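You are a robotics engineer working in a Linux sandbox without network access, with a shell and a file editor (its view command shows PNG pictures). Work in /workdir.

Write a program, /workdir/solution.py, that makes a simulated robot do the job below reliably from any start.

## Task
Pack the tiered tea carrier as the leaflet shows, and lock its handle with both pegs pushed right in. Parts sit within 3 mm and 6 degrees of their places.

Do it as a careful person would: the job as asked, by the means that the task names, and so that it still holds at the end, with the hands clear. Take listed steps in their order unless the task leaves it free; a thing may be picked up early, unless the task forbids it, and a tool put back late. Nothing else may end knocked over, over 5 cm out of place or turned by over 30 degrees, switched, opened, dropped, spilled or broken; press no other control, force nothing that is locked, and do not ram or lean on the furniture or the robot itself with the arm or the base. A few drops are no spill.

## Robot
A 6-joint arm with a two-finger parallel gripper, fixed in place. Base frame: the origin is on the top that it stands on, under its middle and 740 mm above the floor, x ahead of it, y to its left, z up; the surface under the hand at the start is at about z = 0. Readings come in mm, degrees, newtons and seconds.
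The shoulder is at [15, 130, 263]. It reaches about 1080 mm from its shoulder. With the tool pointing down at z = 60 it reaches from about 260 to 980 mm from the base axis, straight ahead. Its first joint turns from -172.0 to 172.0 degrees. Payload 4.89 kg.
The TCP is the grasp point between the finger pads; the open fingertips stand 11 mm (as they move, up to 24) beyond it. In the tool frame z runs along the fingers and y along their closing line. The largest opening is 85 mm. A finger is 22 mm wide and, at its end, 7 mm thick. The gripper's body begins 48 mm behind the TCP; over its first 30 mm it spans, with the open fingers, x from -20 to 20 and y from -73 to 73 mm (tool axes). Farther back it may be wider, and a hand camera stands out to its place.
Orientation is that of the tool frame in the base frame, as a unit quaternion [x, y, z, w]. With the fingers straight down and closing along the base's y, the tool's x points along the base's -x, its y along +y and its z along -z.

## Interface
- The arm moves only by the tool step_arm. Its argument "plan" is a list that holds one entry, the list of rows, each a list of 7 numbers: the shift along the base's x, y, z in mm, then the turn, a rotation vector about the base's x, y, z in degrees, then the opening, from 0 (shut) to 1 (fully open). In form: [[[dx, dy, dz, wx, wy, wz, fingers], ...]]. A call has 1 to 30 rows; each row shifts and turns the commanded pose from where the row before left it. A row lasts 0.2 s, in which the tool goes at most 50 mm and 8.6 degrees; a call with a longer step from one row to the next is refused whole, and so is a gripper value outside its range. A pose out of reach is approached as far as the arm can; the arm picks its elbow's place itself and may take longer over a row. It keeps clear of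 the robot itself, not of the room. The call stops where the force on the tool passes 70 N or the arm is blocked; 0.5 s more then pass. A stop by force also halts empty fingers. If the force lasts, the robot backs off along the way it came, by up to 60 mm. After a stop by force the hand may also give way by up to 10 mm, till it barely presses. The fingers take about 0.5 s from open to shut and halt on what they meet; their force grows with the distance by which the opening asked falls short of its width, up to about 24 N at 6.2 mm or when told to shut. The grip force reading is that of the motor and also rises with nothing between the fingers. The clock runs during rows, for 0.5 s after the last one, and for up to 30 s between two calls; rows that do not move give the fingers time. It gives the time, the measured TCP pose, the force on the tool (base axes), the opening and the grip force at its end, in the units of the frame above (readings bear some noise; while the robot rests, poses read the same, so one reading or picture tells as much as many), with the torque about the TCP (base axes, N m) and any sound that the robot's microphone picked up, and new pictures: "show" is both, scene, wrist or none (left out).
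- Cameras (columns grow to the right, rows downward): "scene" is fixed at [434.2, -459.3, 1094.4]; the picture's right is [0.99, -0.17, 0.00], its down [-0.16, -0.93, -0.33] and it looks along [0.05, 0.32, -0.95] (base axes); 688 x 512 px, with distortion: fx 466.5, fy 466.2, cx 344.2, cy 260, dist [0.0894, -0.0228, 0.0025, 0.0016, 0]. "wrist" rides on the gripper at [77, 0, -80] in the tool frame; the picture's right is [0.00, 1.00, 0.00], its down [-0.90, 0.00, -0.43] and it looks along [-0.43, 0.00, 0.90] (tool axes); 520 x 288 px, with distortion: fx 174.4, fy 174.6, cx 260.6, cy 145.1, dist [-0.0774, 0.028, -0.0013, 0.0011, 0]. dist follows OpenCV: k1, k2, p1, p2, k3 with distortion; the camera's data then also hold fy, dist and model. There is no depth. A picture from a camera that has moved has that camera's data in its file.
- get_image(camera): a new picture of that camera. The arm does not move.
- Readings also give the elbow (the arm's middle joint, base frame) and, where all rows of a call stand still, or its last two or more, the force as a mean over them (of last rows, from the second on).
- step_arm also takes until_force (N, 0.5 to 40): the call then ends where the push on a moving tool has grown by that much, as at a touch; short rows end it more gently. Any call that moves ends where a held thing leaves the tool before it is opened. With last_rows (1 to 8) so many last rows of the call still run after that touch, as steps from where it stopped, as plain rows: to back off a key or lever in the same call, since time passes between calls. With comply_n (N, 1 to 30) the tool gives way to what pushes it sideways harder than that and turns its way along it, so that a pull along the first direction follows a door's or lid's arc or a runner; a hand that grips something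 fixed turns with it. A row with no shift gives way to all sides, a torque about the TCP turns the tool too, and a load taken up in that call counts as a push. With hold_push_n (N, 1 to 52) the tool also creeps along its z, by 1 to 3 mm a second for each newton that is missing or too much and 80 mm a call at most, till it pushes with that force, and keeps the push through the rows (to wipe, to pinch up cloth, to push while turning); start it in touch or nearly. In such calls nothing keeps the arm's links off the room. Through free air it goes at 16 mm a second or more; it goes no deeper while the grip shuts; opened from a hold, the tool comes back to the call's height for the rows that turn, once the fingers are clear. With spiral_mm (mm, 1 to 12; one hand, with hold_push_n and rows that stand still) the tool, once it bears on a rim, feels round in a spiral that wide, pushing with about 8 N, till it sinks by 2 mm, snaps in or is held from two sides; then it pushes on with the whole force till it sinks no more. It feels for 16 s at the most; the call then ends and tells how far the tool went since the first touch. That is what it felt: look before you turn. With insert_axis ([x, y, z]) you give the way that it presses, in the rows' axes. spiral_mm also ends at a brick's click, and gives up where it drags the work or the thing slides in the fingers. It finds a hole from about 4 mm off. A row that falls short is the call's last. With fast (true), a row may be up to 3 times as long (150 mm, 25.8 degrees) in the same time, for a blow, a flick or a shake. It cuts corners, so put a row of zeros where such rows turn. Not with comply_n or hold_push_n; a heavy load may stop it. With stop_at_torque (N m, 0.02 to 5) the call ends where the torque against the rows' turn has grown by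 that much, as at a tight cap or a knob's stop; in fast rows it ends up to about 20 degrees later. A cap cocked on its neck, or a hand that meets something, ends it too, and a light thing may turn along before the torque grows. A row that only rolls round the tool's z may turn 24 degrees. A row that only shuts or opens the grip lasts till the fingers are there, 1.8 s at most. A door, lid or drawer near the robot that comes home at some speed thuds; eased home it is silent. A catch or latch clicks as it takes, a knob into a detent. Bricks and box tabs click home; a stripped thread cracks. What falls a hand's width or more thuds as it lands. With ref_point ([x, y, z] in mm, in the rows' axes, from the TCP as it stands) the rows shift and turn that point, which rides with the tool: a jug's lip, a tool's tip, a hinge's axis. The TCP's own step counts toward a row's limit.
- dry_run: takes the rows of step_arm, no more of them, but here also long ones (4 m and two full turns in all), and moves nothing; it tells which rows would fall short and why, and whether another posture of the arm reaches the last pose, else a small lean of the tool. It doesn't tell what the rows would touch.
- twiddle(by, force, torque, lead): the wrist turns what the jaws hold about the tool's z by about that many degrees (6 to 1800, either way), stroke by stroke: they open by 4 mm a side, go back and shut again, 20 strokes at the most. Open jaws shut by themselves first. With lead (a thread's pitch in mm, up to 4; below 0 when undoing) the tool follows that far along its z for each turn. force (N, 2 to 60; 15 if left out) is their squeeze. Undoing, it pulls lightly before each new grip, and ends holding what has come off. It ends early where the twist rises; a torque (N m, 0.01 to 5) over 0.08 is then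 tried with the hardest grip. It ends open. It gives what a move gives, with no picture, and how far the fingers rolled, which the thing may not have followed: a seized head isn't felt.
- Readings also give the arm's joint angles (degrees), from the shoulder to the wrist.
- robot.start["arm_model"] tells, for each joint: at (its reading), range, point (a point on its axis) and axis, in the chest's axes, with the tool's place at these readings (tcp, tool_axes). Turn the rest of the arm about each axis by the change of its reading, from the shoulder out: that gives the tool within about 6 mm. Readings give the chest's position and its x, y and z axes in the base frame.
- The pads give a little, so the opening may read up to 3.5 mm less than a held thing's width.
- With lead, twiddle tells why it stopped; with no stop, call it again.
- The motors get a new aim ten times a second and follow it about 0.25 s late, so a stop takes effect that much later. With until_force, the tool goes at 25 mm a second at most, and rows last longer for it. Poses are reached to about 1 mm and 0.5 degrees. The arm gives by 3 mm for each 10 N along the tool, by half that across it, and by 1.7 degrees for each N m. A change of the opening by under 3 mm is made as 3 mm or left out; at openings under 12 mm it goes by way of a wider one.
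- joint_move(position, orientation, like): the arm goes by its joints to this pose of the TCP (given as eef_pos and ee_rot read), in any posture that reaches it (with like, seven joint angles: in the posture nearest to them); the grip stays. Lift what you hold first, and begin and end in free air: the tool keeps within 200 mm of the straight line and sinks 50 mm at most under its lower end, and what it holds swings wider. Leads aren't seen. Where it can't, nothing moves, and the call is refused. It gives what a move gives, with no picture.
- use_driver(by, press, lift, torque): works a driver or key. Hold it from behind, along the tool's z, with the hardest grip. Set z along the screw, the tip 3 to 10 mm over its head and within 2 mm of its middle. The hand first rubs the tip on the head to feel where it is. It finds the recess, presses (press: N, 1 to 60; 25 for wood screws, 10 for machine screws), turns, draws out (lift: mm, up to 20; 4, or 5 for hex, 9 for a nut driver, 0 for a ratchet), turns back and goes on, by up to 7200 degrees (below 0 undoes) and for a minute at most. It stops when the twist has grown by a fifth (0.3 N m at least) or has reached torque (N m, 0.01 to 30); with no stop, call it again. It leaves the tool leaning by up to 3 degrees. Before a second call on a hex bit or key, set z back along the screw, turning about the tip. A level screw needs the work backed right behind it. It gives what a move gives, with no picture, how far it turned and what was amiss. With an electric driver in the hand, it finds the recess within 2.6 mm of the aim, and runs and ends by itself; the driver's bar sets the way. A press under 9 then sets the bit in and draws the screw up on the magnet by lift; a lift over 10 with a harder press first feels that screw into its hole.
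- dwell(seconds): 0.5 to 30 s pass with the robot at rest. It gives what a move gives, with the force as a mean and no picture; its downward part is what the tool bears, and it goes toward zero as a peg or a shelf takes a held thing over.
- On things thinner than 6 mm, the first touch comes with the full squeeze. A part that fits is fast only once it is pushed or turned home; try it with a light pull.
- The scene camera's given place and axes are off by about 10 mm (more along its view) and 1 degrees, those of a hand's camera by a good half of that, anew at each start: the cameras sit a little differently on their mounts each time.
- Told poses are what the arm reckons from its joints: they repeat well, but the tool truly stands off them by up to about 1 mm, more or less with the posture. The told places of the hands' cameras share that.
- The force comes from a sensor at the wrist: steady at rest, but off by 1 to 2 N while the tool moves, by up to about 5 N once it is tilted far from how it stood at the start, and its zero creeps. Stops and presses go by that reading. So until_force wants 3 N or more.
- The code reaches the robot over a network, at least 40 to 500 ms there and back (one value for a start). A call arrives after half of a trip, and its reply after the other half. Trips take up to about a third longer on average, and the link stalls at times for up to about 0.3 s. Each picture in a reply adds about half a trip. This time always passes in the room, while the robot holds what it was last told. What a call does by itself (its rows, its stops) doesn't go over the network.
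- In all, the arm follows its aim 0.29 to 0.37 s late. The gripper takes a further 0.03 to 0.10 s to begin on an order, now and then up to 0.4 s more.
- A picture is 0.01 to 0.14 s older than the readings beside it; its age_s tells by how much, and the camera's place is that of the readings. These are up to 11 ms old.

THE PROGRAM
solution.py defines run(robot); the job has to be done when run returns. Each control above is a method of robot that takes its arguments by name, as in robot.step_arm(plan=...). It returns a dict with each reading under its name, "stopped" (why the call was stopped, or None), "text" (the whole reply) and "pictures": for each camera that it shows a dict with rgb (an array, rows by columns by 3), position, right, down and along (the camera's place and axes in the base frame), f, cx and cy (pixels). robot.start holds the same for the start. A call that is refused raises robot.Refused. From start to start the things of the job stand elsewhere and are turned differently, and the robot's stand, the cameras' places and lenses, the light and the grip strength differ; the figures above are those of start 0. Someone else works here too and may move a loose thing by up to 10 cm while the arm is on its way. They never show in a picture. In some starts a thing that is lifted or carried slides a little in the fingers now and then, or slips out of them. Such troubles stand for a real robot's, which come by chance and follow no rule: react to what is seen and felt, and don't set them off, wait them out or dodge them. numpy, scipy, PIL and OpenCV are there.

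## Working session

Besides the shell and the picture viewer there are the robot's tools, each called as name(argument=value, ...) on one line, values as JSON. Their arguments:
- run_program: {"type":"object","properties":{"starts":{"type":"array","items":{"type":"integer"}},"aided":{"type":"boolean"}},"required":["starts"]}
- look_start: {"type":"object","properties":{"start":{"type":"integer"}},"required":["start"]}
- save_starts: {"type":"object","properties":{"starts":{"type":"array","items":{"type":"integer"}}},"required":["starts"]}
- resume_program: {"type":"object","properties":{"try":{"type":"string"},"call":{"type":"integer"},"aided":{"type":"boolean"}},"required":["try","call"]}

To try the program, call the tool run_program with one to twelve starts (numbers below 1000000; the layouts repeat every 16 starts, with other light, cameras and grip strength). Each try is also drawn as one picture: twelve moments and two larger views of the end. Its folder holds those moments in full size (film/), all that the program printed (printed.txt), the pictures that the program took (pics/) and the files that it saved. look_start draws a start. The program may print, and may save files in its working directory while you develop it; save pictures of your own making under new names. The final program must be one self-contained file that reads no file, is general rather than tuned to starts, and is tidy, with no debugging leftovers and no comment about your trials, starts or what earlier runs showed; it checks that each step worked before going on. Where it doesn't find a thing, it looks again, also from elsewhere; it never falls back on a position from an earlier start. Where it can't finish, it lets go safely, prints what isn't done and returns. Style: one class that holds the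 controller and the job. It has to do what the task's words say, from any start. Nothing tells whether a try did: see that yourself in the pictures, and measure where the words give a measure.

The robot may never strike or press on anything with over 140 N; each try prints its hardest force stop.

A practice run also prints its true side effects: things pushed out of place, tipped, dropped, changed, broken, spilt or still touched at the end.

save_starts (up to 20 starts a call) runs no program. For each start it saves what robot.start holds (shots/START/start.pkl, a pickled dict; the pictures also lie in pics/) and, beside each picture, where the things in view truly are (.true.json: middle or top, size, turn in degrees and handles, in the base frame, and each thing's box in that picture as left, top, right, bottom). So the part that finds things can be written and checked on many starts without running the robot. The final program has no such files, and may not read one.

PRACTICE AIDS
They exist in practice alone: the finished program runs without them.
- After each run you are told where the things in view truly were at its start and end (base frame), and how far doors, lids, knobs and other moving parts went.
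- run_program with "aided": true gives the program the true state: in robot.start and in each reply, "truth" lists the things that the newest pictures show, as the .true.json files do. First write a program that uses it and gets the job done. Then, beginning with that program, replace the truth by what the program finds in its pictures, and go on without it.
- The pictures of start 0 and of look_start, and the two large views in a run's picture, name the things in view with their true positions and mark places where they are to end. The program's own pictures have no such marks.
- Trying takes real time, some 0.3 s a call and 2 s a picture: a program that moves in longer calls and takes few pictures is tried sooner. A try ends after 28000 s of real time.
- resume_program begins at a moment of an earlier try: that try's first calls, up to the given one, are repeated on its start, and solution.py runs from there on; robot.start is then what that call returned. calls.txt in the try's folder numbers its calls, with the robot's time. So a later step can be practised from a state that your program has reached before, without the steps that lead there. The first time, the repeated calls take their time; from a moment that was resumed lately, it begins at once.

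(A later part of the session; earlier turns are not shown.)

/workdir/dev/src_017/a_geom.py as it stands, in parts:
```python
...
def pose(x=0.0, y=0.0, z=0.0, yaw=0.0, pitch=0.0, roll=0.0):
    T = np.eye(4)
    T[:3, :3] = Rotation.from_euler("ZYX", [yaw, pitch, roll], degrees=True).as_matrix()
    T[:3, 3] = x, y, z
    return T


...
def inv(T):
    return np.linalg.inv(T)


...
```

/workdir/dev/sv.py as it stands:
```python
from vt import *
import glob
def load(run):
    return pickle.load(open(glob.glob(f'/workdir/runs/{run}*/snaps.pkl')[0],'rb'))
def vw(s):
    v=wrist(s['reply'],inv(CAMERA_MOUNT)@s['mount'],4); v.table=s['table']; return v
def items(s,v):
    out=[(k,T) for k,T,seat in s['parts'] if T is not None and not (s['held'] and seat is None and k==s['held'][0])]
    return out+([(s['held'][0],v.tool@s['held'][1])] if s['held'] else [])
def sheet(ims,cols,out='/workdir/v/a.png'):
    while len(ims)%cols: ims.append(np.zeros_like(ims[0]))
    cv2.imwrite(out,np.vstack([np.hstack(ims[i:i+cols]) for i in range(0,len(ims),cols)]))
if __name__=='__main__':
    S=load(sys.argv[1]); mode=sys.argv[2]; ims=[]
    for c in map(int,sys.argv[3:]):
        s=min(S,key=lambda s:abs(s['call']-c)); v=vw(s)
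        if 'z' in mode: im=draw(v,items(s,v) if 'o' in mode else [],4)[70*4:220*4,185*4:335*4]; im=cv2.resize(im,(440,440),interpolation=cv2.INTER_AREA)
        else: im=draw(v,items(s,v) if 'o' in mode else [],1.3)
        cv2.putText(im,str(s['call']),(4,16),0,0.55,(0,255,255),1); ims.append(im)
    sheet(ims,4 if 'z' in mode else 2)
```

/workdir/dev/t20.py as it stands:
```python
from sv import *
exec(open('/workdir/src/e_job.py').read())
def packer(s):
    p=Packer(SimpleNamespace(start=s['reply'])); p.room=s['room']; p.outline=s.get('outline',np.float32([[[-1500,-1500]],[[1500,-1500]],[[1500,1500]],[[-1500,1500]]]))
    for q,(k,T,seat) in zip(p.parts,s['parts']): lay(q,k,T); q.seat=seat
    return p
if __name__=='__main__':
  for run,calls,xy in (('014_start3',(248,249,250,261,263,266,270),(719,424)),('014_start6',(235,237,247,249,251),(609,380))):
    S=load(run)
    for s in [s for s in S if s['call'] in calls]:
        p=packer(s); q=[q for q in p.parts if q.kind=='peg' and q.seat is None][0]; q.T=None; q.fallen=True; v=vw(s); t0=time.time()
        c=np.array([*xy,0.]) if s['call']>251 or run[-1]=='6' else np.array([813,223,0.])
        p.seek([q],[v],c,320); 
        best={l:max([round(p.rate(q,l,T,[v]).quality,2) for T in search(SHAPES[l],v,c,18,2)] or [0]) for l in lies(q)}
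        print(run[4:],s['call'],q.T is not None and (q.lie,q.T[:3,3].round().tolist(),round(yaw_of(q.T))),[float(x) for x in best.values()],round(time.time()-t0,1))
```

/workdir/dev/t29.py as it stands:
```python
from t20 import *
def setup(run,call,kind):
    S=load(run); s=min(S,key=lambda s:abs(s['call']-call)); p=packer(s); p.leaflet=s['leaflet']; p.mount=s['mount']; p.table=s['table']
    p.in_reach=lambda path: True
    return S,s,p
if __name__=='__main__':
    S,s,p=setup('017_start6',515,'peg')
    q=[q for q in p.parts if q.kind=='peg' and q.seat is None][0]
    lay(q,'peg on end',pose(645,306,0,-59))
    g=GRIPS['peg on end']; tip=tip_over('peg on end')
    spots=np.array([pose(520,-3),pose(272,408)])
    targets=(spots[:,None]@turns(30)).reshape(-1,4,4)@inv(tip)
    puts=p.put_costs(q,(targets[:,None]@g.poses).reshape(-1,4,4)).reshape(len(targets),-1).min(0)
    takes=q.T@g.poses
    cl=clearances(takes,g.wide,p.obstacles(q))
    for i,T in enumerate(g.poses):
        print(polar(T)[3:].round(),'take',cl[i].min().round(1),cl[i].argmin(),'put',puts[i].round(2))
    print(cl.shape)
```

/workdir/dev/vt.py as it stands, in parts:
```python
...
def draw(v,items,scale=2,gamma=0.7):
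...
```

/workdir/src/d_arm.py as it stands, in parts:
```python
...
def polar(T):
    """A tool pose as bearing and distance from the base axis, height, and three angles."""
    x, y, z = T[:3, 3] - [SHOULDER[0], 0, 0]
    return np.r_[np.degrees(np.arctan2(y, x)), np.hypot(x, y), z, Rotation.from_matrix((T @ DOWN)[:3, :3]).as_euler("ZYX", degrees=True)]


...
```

run_program(starts=[0,6,1,2,4,8], aided=true)

```text
start 0: the program ran to its end; ended at 1223 s after 500 calls; force stops 0; side effects: none; picture: runs/020_start0/film.png
truly, at the start (base frame, mm): carrier frame middle [523.0, -25.0, 84.0], turned 46.0 degrees; caddy tier middle [413.0, 185.0, 26.0], turned -90.0 degrees; green tea caddy middle [337.0, -29.0, 17.0], turned -76.0 degrees; yellow tea caddy middle [260.0, 300.0, 17.0], turned 5.0 degrees; cup tier middle [218.0, 104.0, 26.0], turned -40.0 degrees; tasting cup middle [729.0, -485.0, 17.0], turned 174.0 degrees; tasting cup middle [691.0, -370.0, 17.0], turned -95.0 degrees; tasting cup middle [798.0, -224.0, 17.0], turned 94.0 degrees; carrier lid middle [719.0, -125.0, 16.0], turned 136.0 degrees; carrier handle middle [317.0, -134.0, 26.0], turned 133.0 degrees; locking peg middle [458.0, -195.0, 10.0], turned 52.0 degrees; locking peg middle [533.0, -196.0, 10.0], turned -171.0 degrees
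truly, at the end (base frame, mm): carrier frame middle [522.0, -23.0, 84.0], turned 46.0 degrees; caddy tier middle [522.0, -23.0, 39.0], turned -134.0 degrees; cup tier middle [522.0, -22.0, 85.0], turned -134.0 degrees; carrier lid middle [522.0, -23.0, 121.0], turned -134.0 degrees; carrier handle middle [523.0, -23.0, 165.0], turned 46.0 degrees; locking peg middle [584.0, 40.0, 161.0], turned 46.0 degrees; locking peg middle [461.0, -87.0, 161.0], turned -134.0 degrees; tea carrier leaflet middle [850.0, 45.0, 133.0], turned -49.0 degrees

start 6: the program ran to its end; ended at 1936 s after 724 calls; force stops 0; side effects: none; picture: runs/020_start6/film.png
truly, at the start (base frame, mm): carrier frame middle [473.0, 367.0, 84.0], turned 83.0 degrees; caddy tier middle [244.0, 446.0, 26.0], turned -174.0 degrees; green tea caddy middle [124.0, 200.0, 17.0], turned 142.0 degrees; yellow tea caddy middle [67.0, 375.0, 17.0], turned -99.0 degrees; cup tier middle [279.0, 215.0, 26.0], turned -14.0 degrees; tasting cup middle [894.0, 280.0, 17.0], turned 61.0 degrees; tasting cup middle [949.0, 419.0, 17.0], turned 121.0 degrees; tasting cup middle [704.0, 191.0, 17.0], turned -18.0 degrees; carrier lid middle [736.0, 362.0, 16.0], turned -156.0 degrees; carrier handle middle [568.0, 154.0, 26.0], turned 137.0 degrees; locking peg middle [596.0, 395.0, 10.0], turned -76.0 degrees; locking peg middle [786.0, 241.0, 10.0], turned -86.0 degrees
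truly, at the end (base frame, mm): carrier frame middle [527.0, 342.0, 84.0], turned 46.0 degrees; caddy tier middle [526.0, 342.0, 39.0], turned -134.0 degrees; cup tier middle [526.0, 342.0, 85.0], turned -134.0 degrees; carrier lid middle [527.0, 341.0, 121.0], turned 46.0 degrees; carrier handle middle [527.0, 342.0, 165.0], turned -134.0 degrees; locking peg middle [466.0, 278.0, 161.0], turned -134.0 degrees; locking peg middle [597.0, 89.0, 10.0], turned 120.0 degrees
Not done, because the carrier can't be made out. Still to be packed: peg.

start 1: the program ran to its end; ended at 1250 s after 521 calls; force stops 0; side effects: none; picture: runs/020_start1/film.png
truly, at the start (base frame, mm): carrier frame middle [527.0, 391.0, 84.0], turned 30.0 degrees; caddy tier middle [240.0, 387.0, 26.0], turned 86.0 degrees; green tea caddy middle [-42.0, 260.0, 17.0], turned 19.0 degrees; yellow tea caddy middle [30.0, 341.0, 17.0], turned -3.0 degrees; cup tier middle [157.0, 185.0, 26.0], turned -25.0 degrees; tasting cup middle [773.0, 337.0, 17.0], turned -111.0 degrees; tasting cup middle [925.0, 361.0, 17.0], turned -128.0 degrees; tasting cup middle [825.0, 417.0, 17.0], turned 147.0 degrees; carrier lid middle [689.0, 97.0, 16.0], turned -67.0 degrees; carrier handle middle [420.0, 154.0, 26.0], turned -149.0 degrees; locking peg middle [704.0, 324.0, 10.0], turned -111.0 degrees; locking peg middle [710.0, 247.0, 10.0], turned -103.0 degrees
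truly, at the end (base frame, mm): carrier frame middle [529.0, 392.0, 84.0], turned 30.0 degrees; caddy tier middle [529.0, 392.0, 39.0], turned 30.0 degrees; cup tier middle [528.0, 392.0, 85.0], turned 29.0 degrees; carrier lid middle [528.0, 393.0, 121.0], turned -151.0 degrees; carrier handle middle [529.0, 392.0, 165.0], turned -150.0 degrees; locking peg middle [782.0, 509.0, 8.0], turned -46.0 degrees; locking peg middle [452.0, 348.0, 161.0], turned -150.0 degrees; tea carrier leaflet middle [715.0, 623.0, 133.0], turned 4.0 degrees
Not done, because the fingers didn't close on the peg. Still to be packed: peg.

start 2: the program ran to its end; ended at 765 s after 273 calls; force stops 0; side effects: none; picture: runs/020_start2/film.png
truly, at the start (base frame, mm): carrier frame middle [526.0, -50.0, 84.0], turned 37.0 degrees; caddy tier middle [454.0, 126.0, 26.0], turned -149.0 degrees; green tea caddy middle [168.0, 248.0, 17.0], turned 143.0 degrees; yellow tea caddy middle [416.0, 263.0, 17.0], turned -148.0 degrees; cup tier middle [234.0, -16.0, 26.0], turned -41.0 degrees; tasting cup middle [624.0, -353.0, 17.0], turned 40.0 degrees; tasting cup middle [749.0, -434.0, 17.0], turned 125.0 degrees; tasting cup middle [804.0, -327.0, 17.0], turned 40.0 degrees; carrier lid middle [755.0, -155.0, 16.0], turned -118.0 degrees; carrier handle middle [460.0, -197.0, 26.0], turned -50.0 degrees; locking peg middle [583.0, -157.0, 10.0], turned 28.0 degrees; locking peg middle [644.0, -276.0, 10.0], turned -114.0 degrees; tea carrier leaflet middle [909.0, -5.0, 133.0], turned -45.0 degrees
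truly, at the end (base frame, mm): carrier frame middle [527.0, -52.0, 84.0], turned 37.0 degrees; caddy tier middle [527.0, -52.0, 39.0], turned 37.0 degrees; cup tier middle [527.0, -52.0, 85.0], turned -143.0 degrees; tasting cup middle [527.0, -52.0, 84.0], turned -27.0 degrees; tasting cup middle [565.0, -24.0, 84.0], turned -89.0 degrees; tasting cup middle [489.0, -79.0, 84.0], turned 7.0 degrees; carrier lid middle [754.0, -155.0, 16.0], turned -115.0 degrees; carrier handle middle [460.0, -197.0, 26.0], turned -50.0 degrees; locking peg middle [583.0, -157.0, 10.0], turned 28.0 degrees; locking peg middle [644.0, -276.0, 10.0], turned -114.0 degrees; tea carrier leaflet middle [909.0, -5.0, 133.0], turned -45.0 degrees
Not done, because the arm fell short. Still to be packed: lid, handle, peg, peg.

start 4: the program ran to its end; ended at 820 s after 287 calls; force stops 0; side effects: none; picture: runs/020_start4/film.png
truly, at the start (base frame, mm): carrier frame middle [543.0, 62.0, 84.0], turned 145.0 degrees; caddy tier middle [351.0, 172.0, 26.0], turned -109.0 degrees; green tea caddy middle [231.0, 262.0, 17.0], turned -46.0 degrees; yellow tea caddy middle [196.0, 378.0, 17.0], turned -78.0 degrees; cup tier middle [248.0, -25.0, 26.0], turned -29.0 degrees; tasting cup middle [639.0, -411.0, 17.0], turned -139.0 degrees; tasting cup middle [766.0, -393.0, 17.0], turned -90.0 degrees; tasting cup middle [824.0, -341.0, 17.0], turned 43.0 degrees; carrier lid middle [685.0, -106.0, 16.0], turned 85.0 degrees; carrier handle middle [389.0, -279.0, 26.0], turned 127.0 degrees; locking peg middle [554.0, -251.0, 10.0], turned 178.0 degrees; locking peg middle [617.0, -335.0, 10.0], turned -8.0 degrees
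truly, at the end (base frame, mm): carrier frame middle [543.0, 62.0, 84.0], turned 145.0 degrees; caddy tier middle [543.0, 63.0, 39.0], turned 145.0 degrees; green tea caddy middle [570.0, 43.0, 38.0], turned -1.0 degrees; yellow tea caddy middle [516.0, 83.0, 38.0], turned -11.0 degrees; cup tier middle [250.0, -26.0, 26.0], turned -28.0 degrees; tasting cup middle [639.0, -411.0, 17.0], turned -139.0 degrees; tasting cup middle [766.0, -393.0, 17.0], turned -90.0 degrees; tasting cup middle [824.0, -341.0, 17.0], turned 43.0 degrees; carrier lid middle [685.0, -106.0, 16.0], turned 85.0 degrees; carrier handle middle [389.0, -279.0, 26.0], turned 127.0 degrees; locking peg middle [554.0, -251.0, 10.0], turned 178.0 degrees; locking peg middle [617.0, -335.0, 10.0], turned -8.0 degrees
Not done, because the arm fell short. Still to be packed: cup tier, cup, cup, cup, lid, handle, peg, peg.

start 8: the program ran to its end; ended at 1159 s after 446 calls; force stops 0; side effects: none; picture: runs/020_start8/film.png
truly, at the start (base frame, mm): carrier frame middle [497.0, 329.0, 84.0], turned -140.0 degrees; caddy tier middle [210.0, 520.0, 26.0], turned -119.0 degrees; green tea caddy middle [61.0, 342.0, 17.0], turned -7.0 degrees; yellow tea caddy middle [61.0, 465.0, 17.0], turned -73.0 degrees; cup tier middle [229.0, 228.0, 26.0], turned -23.0 degrees; tasting cup middle [812.0, 146.0, 17.0], turned -125.0 degrees; tasting cup middle [880.0, 295.0, 17.0], turned 162.0 degrees; tasting cup middle [563.0, 69.0, 17.0], turned -153.0 degrees; carrier lid middle [718.0, 331.0, 16.0], turned -93.0 degrees; carrier handle middle [391.0, 74.0, 26.0], turned 12.0 degrees; locking peg middle [624.0, 191.0, 10.0], turned -174.0 degrees; locking peg middle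 [736.0, 133.0, 10.0], turned -61.0 degrees
truly, at the end (base frame, mm): carrier frame middle [500.0, 331.0, 84.0], turned -140.0 degrees; caddy tier middle [500.0, 331.0, 39.0], turned -140.0 degrees; cup tier middle [499.0, 331.0, 85.0], turned -140.0 degrees; carrier lid middle [499.0, 331.0, 121.0], turned -140.0 degrees; carrier handle middle [499.0, 330.0, 165.0], turned 40.0 degrees; locking peg middle [432.0, 274.0, 161.0], turned -140.0 degrees; locking peg middle [616.0, 385.0, 8.0], turned 122.0 degrees; tea carrier leaflet middle [629.0, 627.0, 133.0], turned -3.0 degrees
Not done, because there is no way to hold the peg. Still to be packed: peg.
```

```bash
cd /workdir && for s in 2 4; do n=$(grep -m1 "fell short" runs/020_start$s/log.txt | awk -F'[][]' '{print $2}'); grep -v thud runs/020_start$s/log.txt | awk -F'[][]' -v n=$n '$2>=n-10 && $2<=n+24' | cut -c1-130 | head -20; echo; done; echo; grep -E "TROUBLE|DROPPED|carrier.*False|carrier \([-0-9. ]*[0-9][0-9]\.[0-9]" runs/020_start6/log.txt | grep -v slipped | cut -c1-100 | awk 'NR>8' | head -14
```

```text
[147]  track lid True (0.2 -2.0 0.2) 0.77
[148]  track lid True (-0.1 -0.1 -0.1) 0.72
[150]  closed 20.0 (0.3 0.8 -0.1) 0.57/60
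[153]  carrier (-0.0 0.0 0.0)(-0.0 0.0 -0.0) False 0.40/7
[156]  slid -1.9 -1.0
[156]  carrier (0.3 1.6 -0.1)(-0.0 0.0 0.0) True 0.67/210
[157]   stop: None [('out of reach, approached as far as the arm can', 'row 6 (row 6: joint 6 at its end (1 is at the shoulder); s
[157] TROUBLE the arm fell short
[162]  carrier (-0.1 -0.1 -0.0)(0.0 -0.0 -0.0) False 0.76/7
[165]  carrier (-0.2 0.0 -0.2)(-0.0 0.0 0.1) True 0.69/210
[166]   stop: None [('out of reach, approached as far as the arm can', 'row 6 (row 6: joint 6 at its end (1 is at the shoulder); s
[166] TROUBLE the arm fell short
[173]  at (-0.5 -0.3 -1.3) F (0.4 0.6 1.0) stop
[177]  SET DOWN
[178] GRASP lid 20 ('(-13 711 40 62 -8 -0)', 1) cpu 0.1 t 496.5
[179]  track lid True (-0.0 0.2 1.1) 0.77
[180]  track lid True (-0.1 -0.1 -0.0) 0.67

[158]  track cup tier True (0.2 -0.2 -0.1) 0.59
[160]  closed 6.0 (-0.2 0.2 0.1) 0.88/69
[164]  carrier (0.0 0.0 0.0)(-0.0 -0.0 -0.0) False 0.00/0
[167]  carrier (0.4 -0.2 -0.2)(0.0 -0.0 0.1) True 0.81/223
[168]   stop: None [('out of reach, approached as far as the arm can', 'row 11 (row 11: joint 6 at its end (1 is at the shoulder);
[168] TROUBLE the arm fell short
[173]  carrier (0.0 0.0 0.0)(0.0 0.0 0.0) False 0.00/0
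[176]  slid -1.7 0.1
[176]  carrier (0.2 0.2 -0.2)(-0.0 -0.0 -0.0) True 0.80/226
[177]   stop: None [('out of reach, approached as far as the arm can', 'row 11 (row 11: joint 6 at its end (1 is at the shoulder);
[177] TROUBLE the arm fell short
[184]  at (0.2 0.3 -1.2) F (0.4 -1.2 -0.3) stop
[188]  SET DOWN
[189] GRASP cup tier 6 ('(5 218 46 151 -24 0)', 3) cpu 0.3 t 532.7
[190]  track cup tier True (0.5 -0.3 -0.0) 0.55
[191]  track cup tier True (0.0 -0.1 -0.0) 0.55


[104] TROUBLE the arm fell short
[122]  carrier (-0.0 0.0 0.0)(-0.0 0.0 0.0) False 0.00/0
[126] TROUBLE the arm fell short
[130]  carrier (-0.8 0.3 0.0)(-0.0 -0.0 -0.1) False 0.67/6
[150] DROPPED cup (1 -0 173)
[197]  carrier (0.5 0.2 -0.0)(-0.0 0.0 -0.1) False 0.57/4
[202] DROPPED lid (-0 -1 166)
[208]  carrier (-0.3 -0.4 -0.1)(0.0 -0.0 0.1) False 0.91/40
[220] DROPPED handle (0 -0 177)
[237] DROPPED peg (-110 16 181)
[261] TROUBLE the arm was stopped (stopped in row 7: the force on the tool changed by as much as was
[272] TROUBLE the peg isn't in its hole
[563] DROPPED peg (132 0 155)
[585] TROUBLE there is no clear way
```

```bash
cd /workdir && grep -v thud runs/020_start6/log.txt | awk -F'[][]' '$2>=563 && $2<=650' | grep -v "track peg" | cut -c1-120 | head -22; echo; grep -E "EXAM|hunted|GRASP|closed|TROUBLE|DROPP" runs/020_start1/log.txt | awk -F'[][]' '$2>=330' | cut -c1-120 | head -12; echo;  grep -E "hunted" runs/020_start8/log.txt | tail -2
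```

```text
[563] DROPPED peg (132 0 155)
[563] TROUBLE the peg slipped out of the fingers
[577]  EXAM peg on end 4 r0.63 tilt 87 z 0 | true tilt 90 z 22 err (1 -0 0)
[577] hunted peg on end (561 471 0 -113 0)
[578] GRASP peg on end 16 None cpu 0.8 t 1510.6
[578] GRASP peg on end 16 None cpu 0.2 t 1510.6
[579] GRASP peg on end 16 ('(44 694 29 99 34 -0)', 1) cpu 1.0 t 1510.6
[584]  closed 16.0
[585] TROUBLE there is no clear way
[593]  at (-0.4 0.0 0.9) F (0.1 0.5 -0.8) stop
[597]  SET DOWN
[610]  EXAM peg on end 4 r0.65 tilt 88 z 1 | true tilt 90 z 22 err (0 -0 1)
[610] hunted peg on end (609 180 0 125 0)
[612] GRASP peg on end 16 ('(16 584 27 125 -48 0)', 1) cpu 0.6 t 1603.1
[616]  closed 16.0
[620] TROUBLE the peg slipped out of the fingers
[635]  EXAM peg 4 r0.78 tilt 1 z -0 | true tilt 0 z 10 err (1 1 0)
[635] hunted peg (257 464 0 111 0)
[636] GRASP peg 16 ('(67 501 27 111 0 0)', 1) cpu 0.1 t 1665.5
[641]  closed 16.0
[645]  carrier (0.0 0.0 0.0)(-0.0 -0.0 -0.0) False 0.05/120
[647]  carrier (0.0 0.0 0.0)(-0.0 -0.0 -0.0) False 0.12/205

[330] GRASP peg on end 16 ('(105 503 28 -179 40 0)', 1) cpu 0.7 t 806.8
[334]  closed 16.0
[357]  EXAM peg 4 r0.72 tilt 1 z -0 | true tilt 0 z 10 err (-0 -1 -0)
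[357] hunted peg (582 252 -0 -60 0)
[358] GRASP peg 16 ('(26 580 27 -60 0 0)', 1) cpu 0.3 t 876.6
[363]  closed 16.0
[369] DROPPED peg (133 0 155)
[369] TROUBLE the peg slipped out of the fingers
[383]  EXAM peg on its left side 4 r0.73 tilt 91 z -0 | true tilt 90 z 8 err (-0 1 1)
[383] hunted peg on its left side (791 499 0 -50 0)
[384] GRASP peg on its left side 20 None cpu 0.4 t 940.7
[384] GRASP peg on its left side 20 None cpu 0.1 t 940.7

[428] hunted peg on its left side (610 395 -0 120 0)
[443] hunted peg on its left side (609 395 -0 120 0)
```

```bash
cd /workdir && grep -v thud runs/020_start1/log.txt | awk -F'[][]' '$2>=384 && $2<=410' | cut -c1-120 | head -12; cd dev; export OMP_NUM_THREADS=1 OPENBLAS_NUM_THREADS=1; python3 - <<'EOF'
from sv import *
ims=[]
for run,calls in (('020_start6',(645,647,649)),('020_start1',(387,388,389))):
    S=load(run)
    for c in calls:
        s=min(S,key=lambda s:abs(s['call']-c)); v=vw(s); im=draw(v,[x for x in items(s,v) if x[0] in ('lid','frame','handle')],0.85); cv2.putText(im,str(s['call']),(4,16),0,0.55,(0,255,255),1); ims.append(im)
sheet(ims,3)
EOF
```

```text
[384] GRASP peg on its left side 20 None cpu 0.4 t 940.7
[384] GRASP peg on its left side 20 None cpu 0.1 t 940.7
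[385] GRASP peg on its left side 20 ('(34 885 26 -82 0 0)', 1) cpu 0.7 t 940.7
[387]  track peg on its left side True (0.0 0.0 0.0) False
[388]  track peg on its left side True (0.0 0.0 0.0) False
[390] TROUBLE the fingers didn't close on the peg
[407]  EXAM peg on its left side 4 r0.75 tilt 90 z -0 | true tilt 90 z 8 err (0 0 1)
[407] hunted peg on its left side (792 499 0 -50 0)
[408] GRASP peg on its left side 20 None cpu 0.6 t 1004.2
[408] GRASP peg on its left side 20 None cpu 0.1 t 1004.2
[409] GRASP peg on its left side 20 ('(34 883 29 98 -18 0)', 1) cpu 0.6 t 1004.2
[410]  track peg on its left side True (0.0 0.0 0.0) False
```

View /workdir/v/a.png

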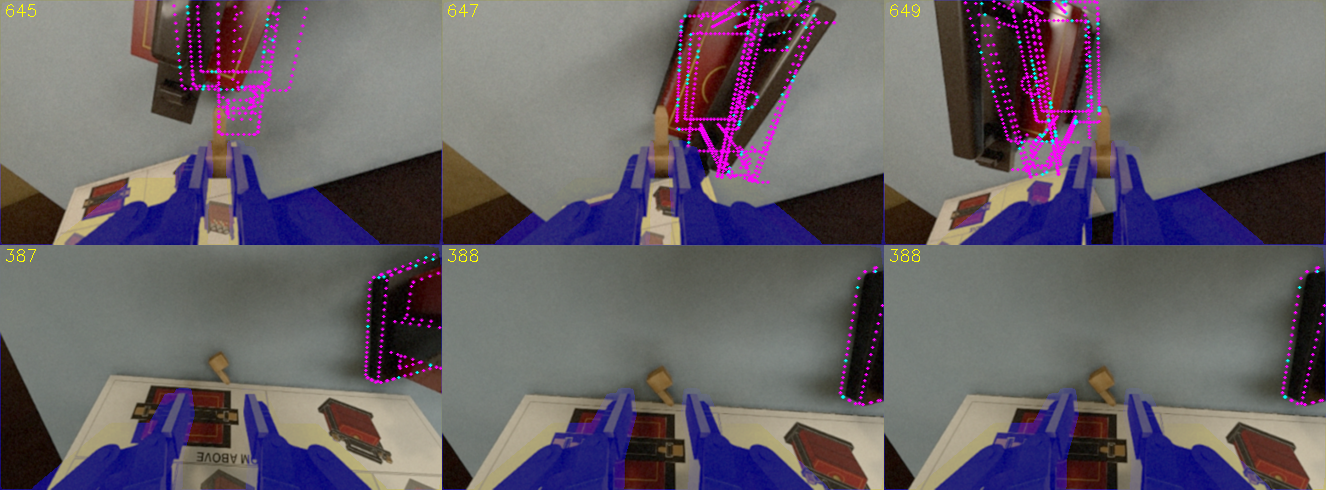

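```bash
cd /workdir/dev; export OMP_NUM_THREADS=1 OPENBLAS_NUM_THREADS=1; python3 - <<'EOF'
from t29 import *
S=load('020_start6'); last=None
for s in S:
    t=[t for t in s['reply'].get('truth',[]) if t['name']=='carrier frame']
    if t and (last is None or np.linalg.norm(np.subtract(t[0]['centre'],last))>2.5): last=t[0]['centre']; print(s['call'],last,t[0]['yaw'],'prev seen',prev if s is not S[0] and 'prev' in dir() else '')
    if t: prev=s['call']
EOF
sed -n '578,590p' ../runs/020_start6/calls.txt | cut -c1-150; grep -E "^\[39[0]\]|^\[389\]" ../runs/020_start1/log.txt | cut -c1-100;  sed -n '388,390p' ../runs/020_start1/calls.txt | cut -c1-200
```

```text
2 [473.0, 367.0, 84.0] 83.0 prev seen 
94 [509.0, 359.0, 84.0] 66.0 prev seen 90
597 [527.0, 342.0, 84.0] 46.0 prev seen 582
578 1514.0 s get_image
579 1517.8 s dry_run
580 1525.2 s step_arm
581 1527.4 s step_arm
582 1529.6 s step_arm
583 1532.7 s step_arm
584 1534.0 s step_arm
585 1536.0 s step_arm
586 1540.0 s dry_run
587 1543.1 s step_arm
588 1543.2 s get_image
589 1543.9 s dry_run
590 1550.7 s step_arm
[390] TROUBLE the fingers didn't close on the peg
388 958.3 s step_arm
389 961.2 s step_arm
390 962.3 s step_arm
```

```bash
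cd /workdir; awk -F'[][]' '$2>=80 && $2<=104' runs/020_start6/log.txt | cut -c1-140; cd dev; export OMP_NUM_THREADS=1 OPENBLAS_NUM_THREADS=1; python3 - <<'EOF'
from t29 import *
S=load('020_start6')
for s in S:
    if 84<=s['call']<=97 or 579<s['call']<600:
        T=pose(*s['reply']['eef_pos']); T[:3,:3]=Rotation.from_quat(s['reply']['ee_rot']).as_matrix()
        print(s['call'],(inv(s['parts'][0][1])@T)[:3,3].round(),polar(T).round(),np.round(s['reply']['joint angles']),s['held'] and s['held'][0])
EOF
```

```text
[81]  at (-0.1 0.6 5.7) F (0.0 0.4 0.6) stop
[84]  carrier (-0.0 0.2 0.0)(0.0 -0.0 0.0) True 0.55/154
[84]  SEAT yellow caddy (0.3 0.4 -1.1)(-0.3 0.1 0.0) 0.90
[85] GRASP cup tier 6 ('(49 353 44 -14 -0 -0)', 1) cpu 0.2 t 244.9
[87]  track cup tier True (0.0 -0.4 0.1) 0.83
[88]  track cup tier True (0.2 -0.2 0.0) 0.83
[90]  closed 6.0 (0.4 -0.7 0.3) 0.68/51
[94]  carrier (0.0 0.0 -0.0)(0.0 0.0 0.0) False 0.00/0
[96]  carrier (-4.3 -35.7 0.0)(-0.0 0.0 -16.9) True 0.92/224
[96] TROUBLE the carrier has been moved
[100]  carrier (0.0 0.0 0.0)(0.0 0.0 -0.0) False 0.00/0
[103]  carrier (0.3 -0.4 -0.0)(0.0 -0.0 -0.1) True 0.96/232
[104]   stop: None [('out of reach, approached as far as the arm can', 'row 8 (row 8: joint 6 at its end (1 is at the shoulder); short by 4.
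[104] TROUBLE the arm fell short
84 [ 34.   0. 136.] [ 44. 580. 136.  52.  -0.  -0.] [ 30.  25.   0. 109. 134.  90. 158.] None
87 [-123.  167.  129.] [ 49. 353. 129. -14.  -0.  -0.] [  27.   -0.    0.  144.  144.   90. -139.] None
88 [-123.  169.   86.] [ 49. 352.  86. -14.   0.   0.] [  26.    8.    0.  147.  155.   90. -139.] None
90 [-123.  168.   43.] [ 49. 353.  44. -14.  -0.   0.] [  26.   18.    0.  148.  166.   90. -140.] cup tier
94 [  0.  53. 228.] [ 46. 520. 228.  83.  -0.  -0.] [ 31.  10.   0. 113. 123.  90. 128.] cup tier
94 [  0.  53. 228.] [ 46. 520. 228.  83.  -0.  -0.] [ 31.  10.   0. 113. 123.  90. 128.] cup tier
96 [119.  35. 248.] [ 51. 628. 248. 172.   0.  -0.] [ 39.  22.   0.  93. 115.  90.  47.] cup tier
581 [171.  33.  99.] [ 47. 722.  99. 100.  34.  -0.] [ 45.  56.   0.  59.  94. 117. 131.] None
582 [151.  20.  64.] [ 46. 707.  64. 100.  34.  -0.] [ 44.  56.   0.  65. 100. 118. 129.] None
597 [-139. -190.  126.] [ 15. 586. 125. -58.  34.  -0.] [  -8.   33.    0.   97.  106.   65. -136.] None
599 [ -95. -126.  237.] [ 23. 569. 236. -58. -12.   0.] [  14.   16.    0.  106.  126.  101. -108.] None
```

```bash
cd /workdir && ls . src dev runs | head -120 && wc -l src/*.py && cat build.sh
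```

```text
.:
build.sh
dev
pics
runs
shots
solution.py
src
start0
v

dev:
base.py
crop.py
data.py
drops.py
dry.pkl
ed.py
ex1.py
ex2.py
ex3.py
ex4.py
fake.py
fit1.pkl
fit2.pkl
fitdim.py
hook.py
hook_drop.py
hook_dropdata.py
hook_seat.py
hook_tilt.py
kin.py
lay.py
models.py
mont.py
mounts.pkl
p1.py
p2.py
p3.py
sol_014.py
src_014
src_017
sum.sh
sv.py
t1.py
t10.py
t11.py
t12.py
t13.py
t14.py
t15.py
t16.py
t17.py
t18.py
t19.py
t2.py
t20.py
t21.py
t22.py
t23.py
t24.py
t25.py
t26.py
t27.py
t28.py
t29.py
t3.py
t30.py
t31.py
t32.py
t33.py
t34.py
t35.py
t36.py
t4.py
t5.py
t6.py
t7.py
t8.py
t9.py
tail.py
vt.py

runs:
002_start0
003_start0
005_start13
006_start16
006_start17
006_start18
006_start19
006_start20
006_start21
006_start22
006_start23
007_start24
007_start25
007_start26
007_start27
007_start28
007_start29
007_start30
007_start31
008_start4
009_start4
010_start4
011_start0
011_start10
011_start3
011_start8
012_start0
012_start1
012_start11
012_start12
012_start13
012_start15
012_start2
012_start3
012_start5
   78 src/a_geom.py
  225 src/b_shapes.py
  484 src/c_vision.py
  264 src/d_arm.py
  762 src/e_job.py
 1813 total
#!/bin/bash
cd /workdir
cat src/a_geom.py src/b_shapes.py src/c_vision.py src/d_arm.py src/e_job.py > solution.py
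[ "$1" = dev ] && cat dev/tail.py >> solution.py
python3 -c "import ast;ast.parse(open('solution.py').read())"
```

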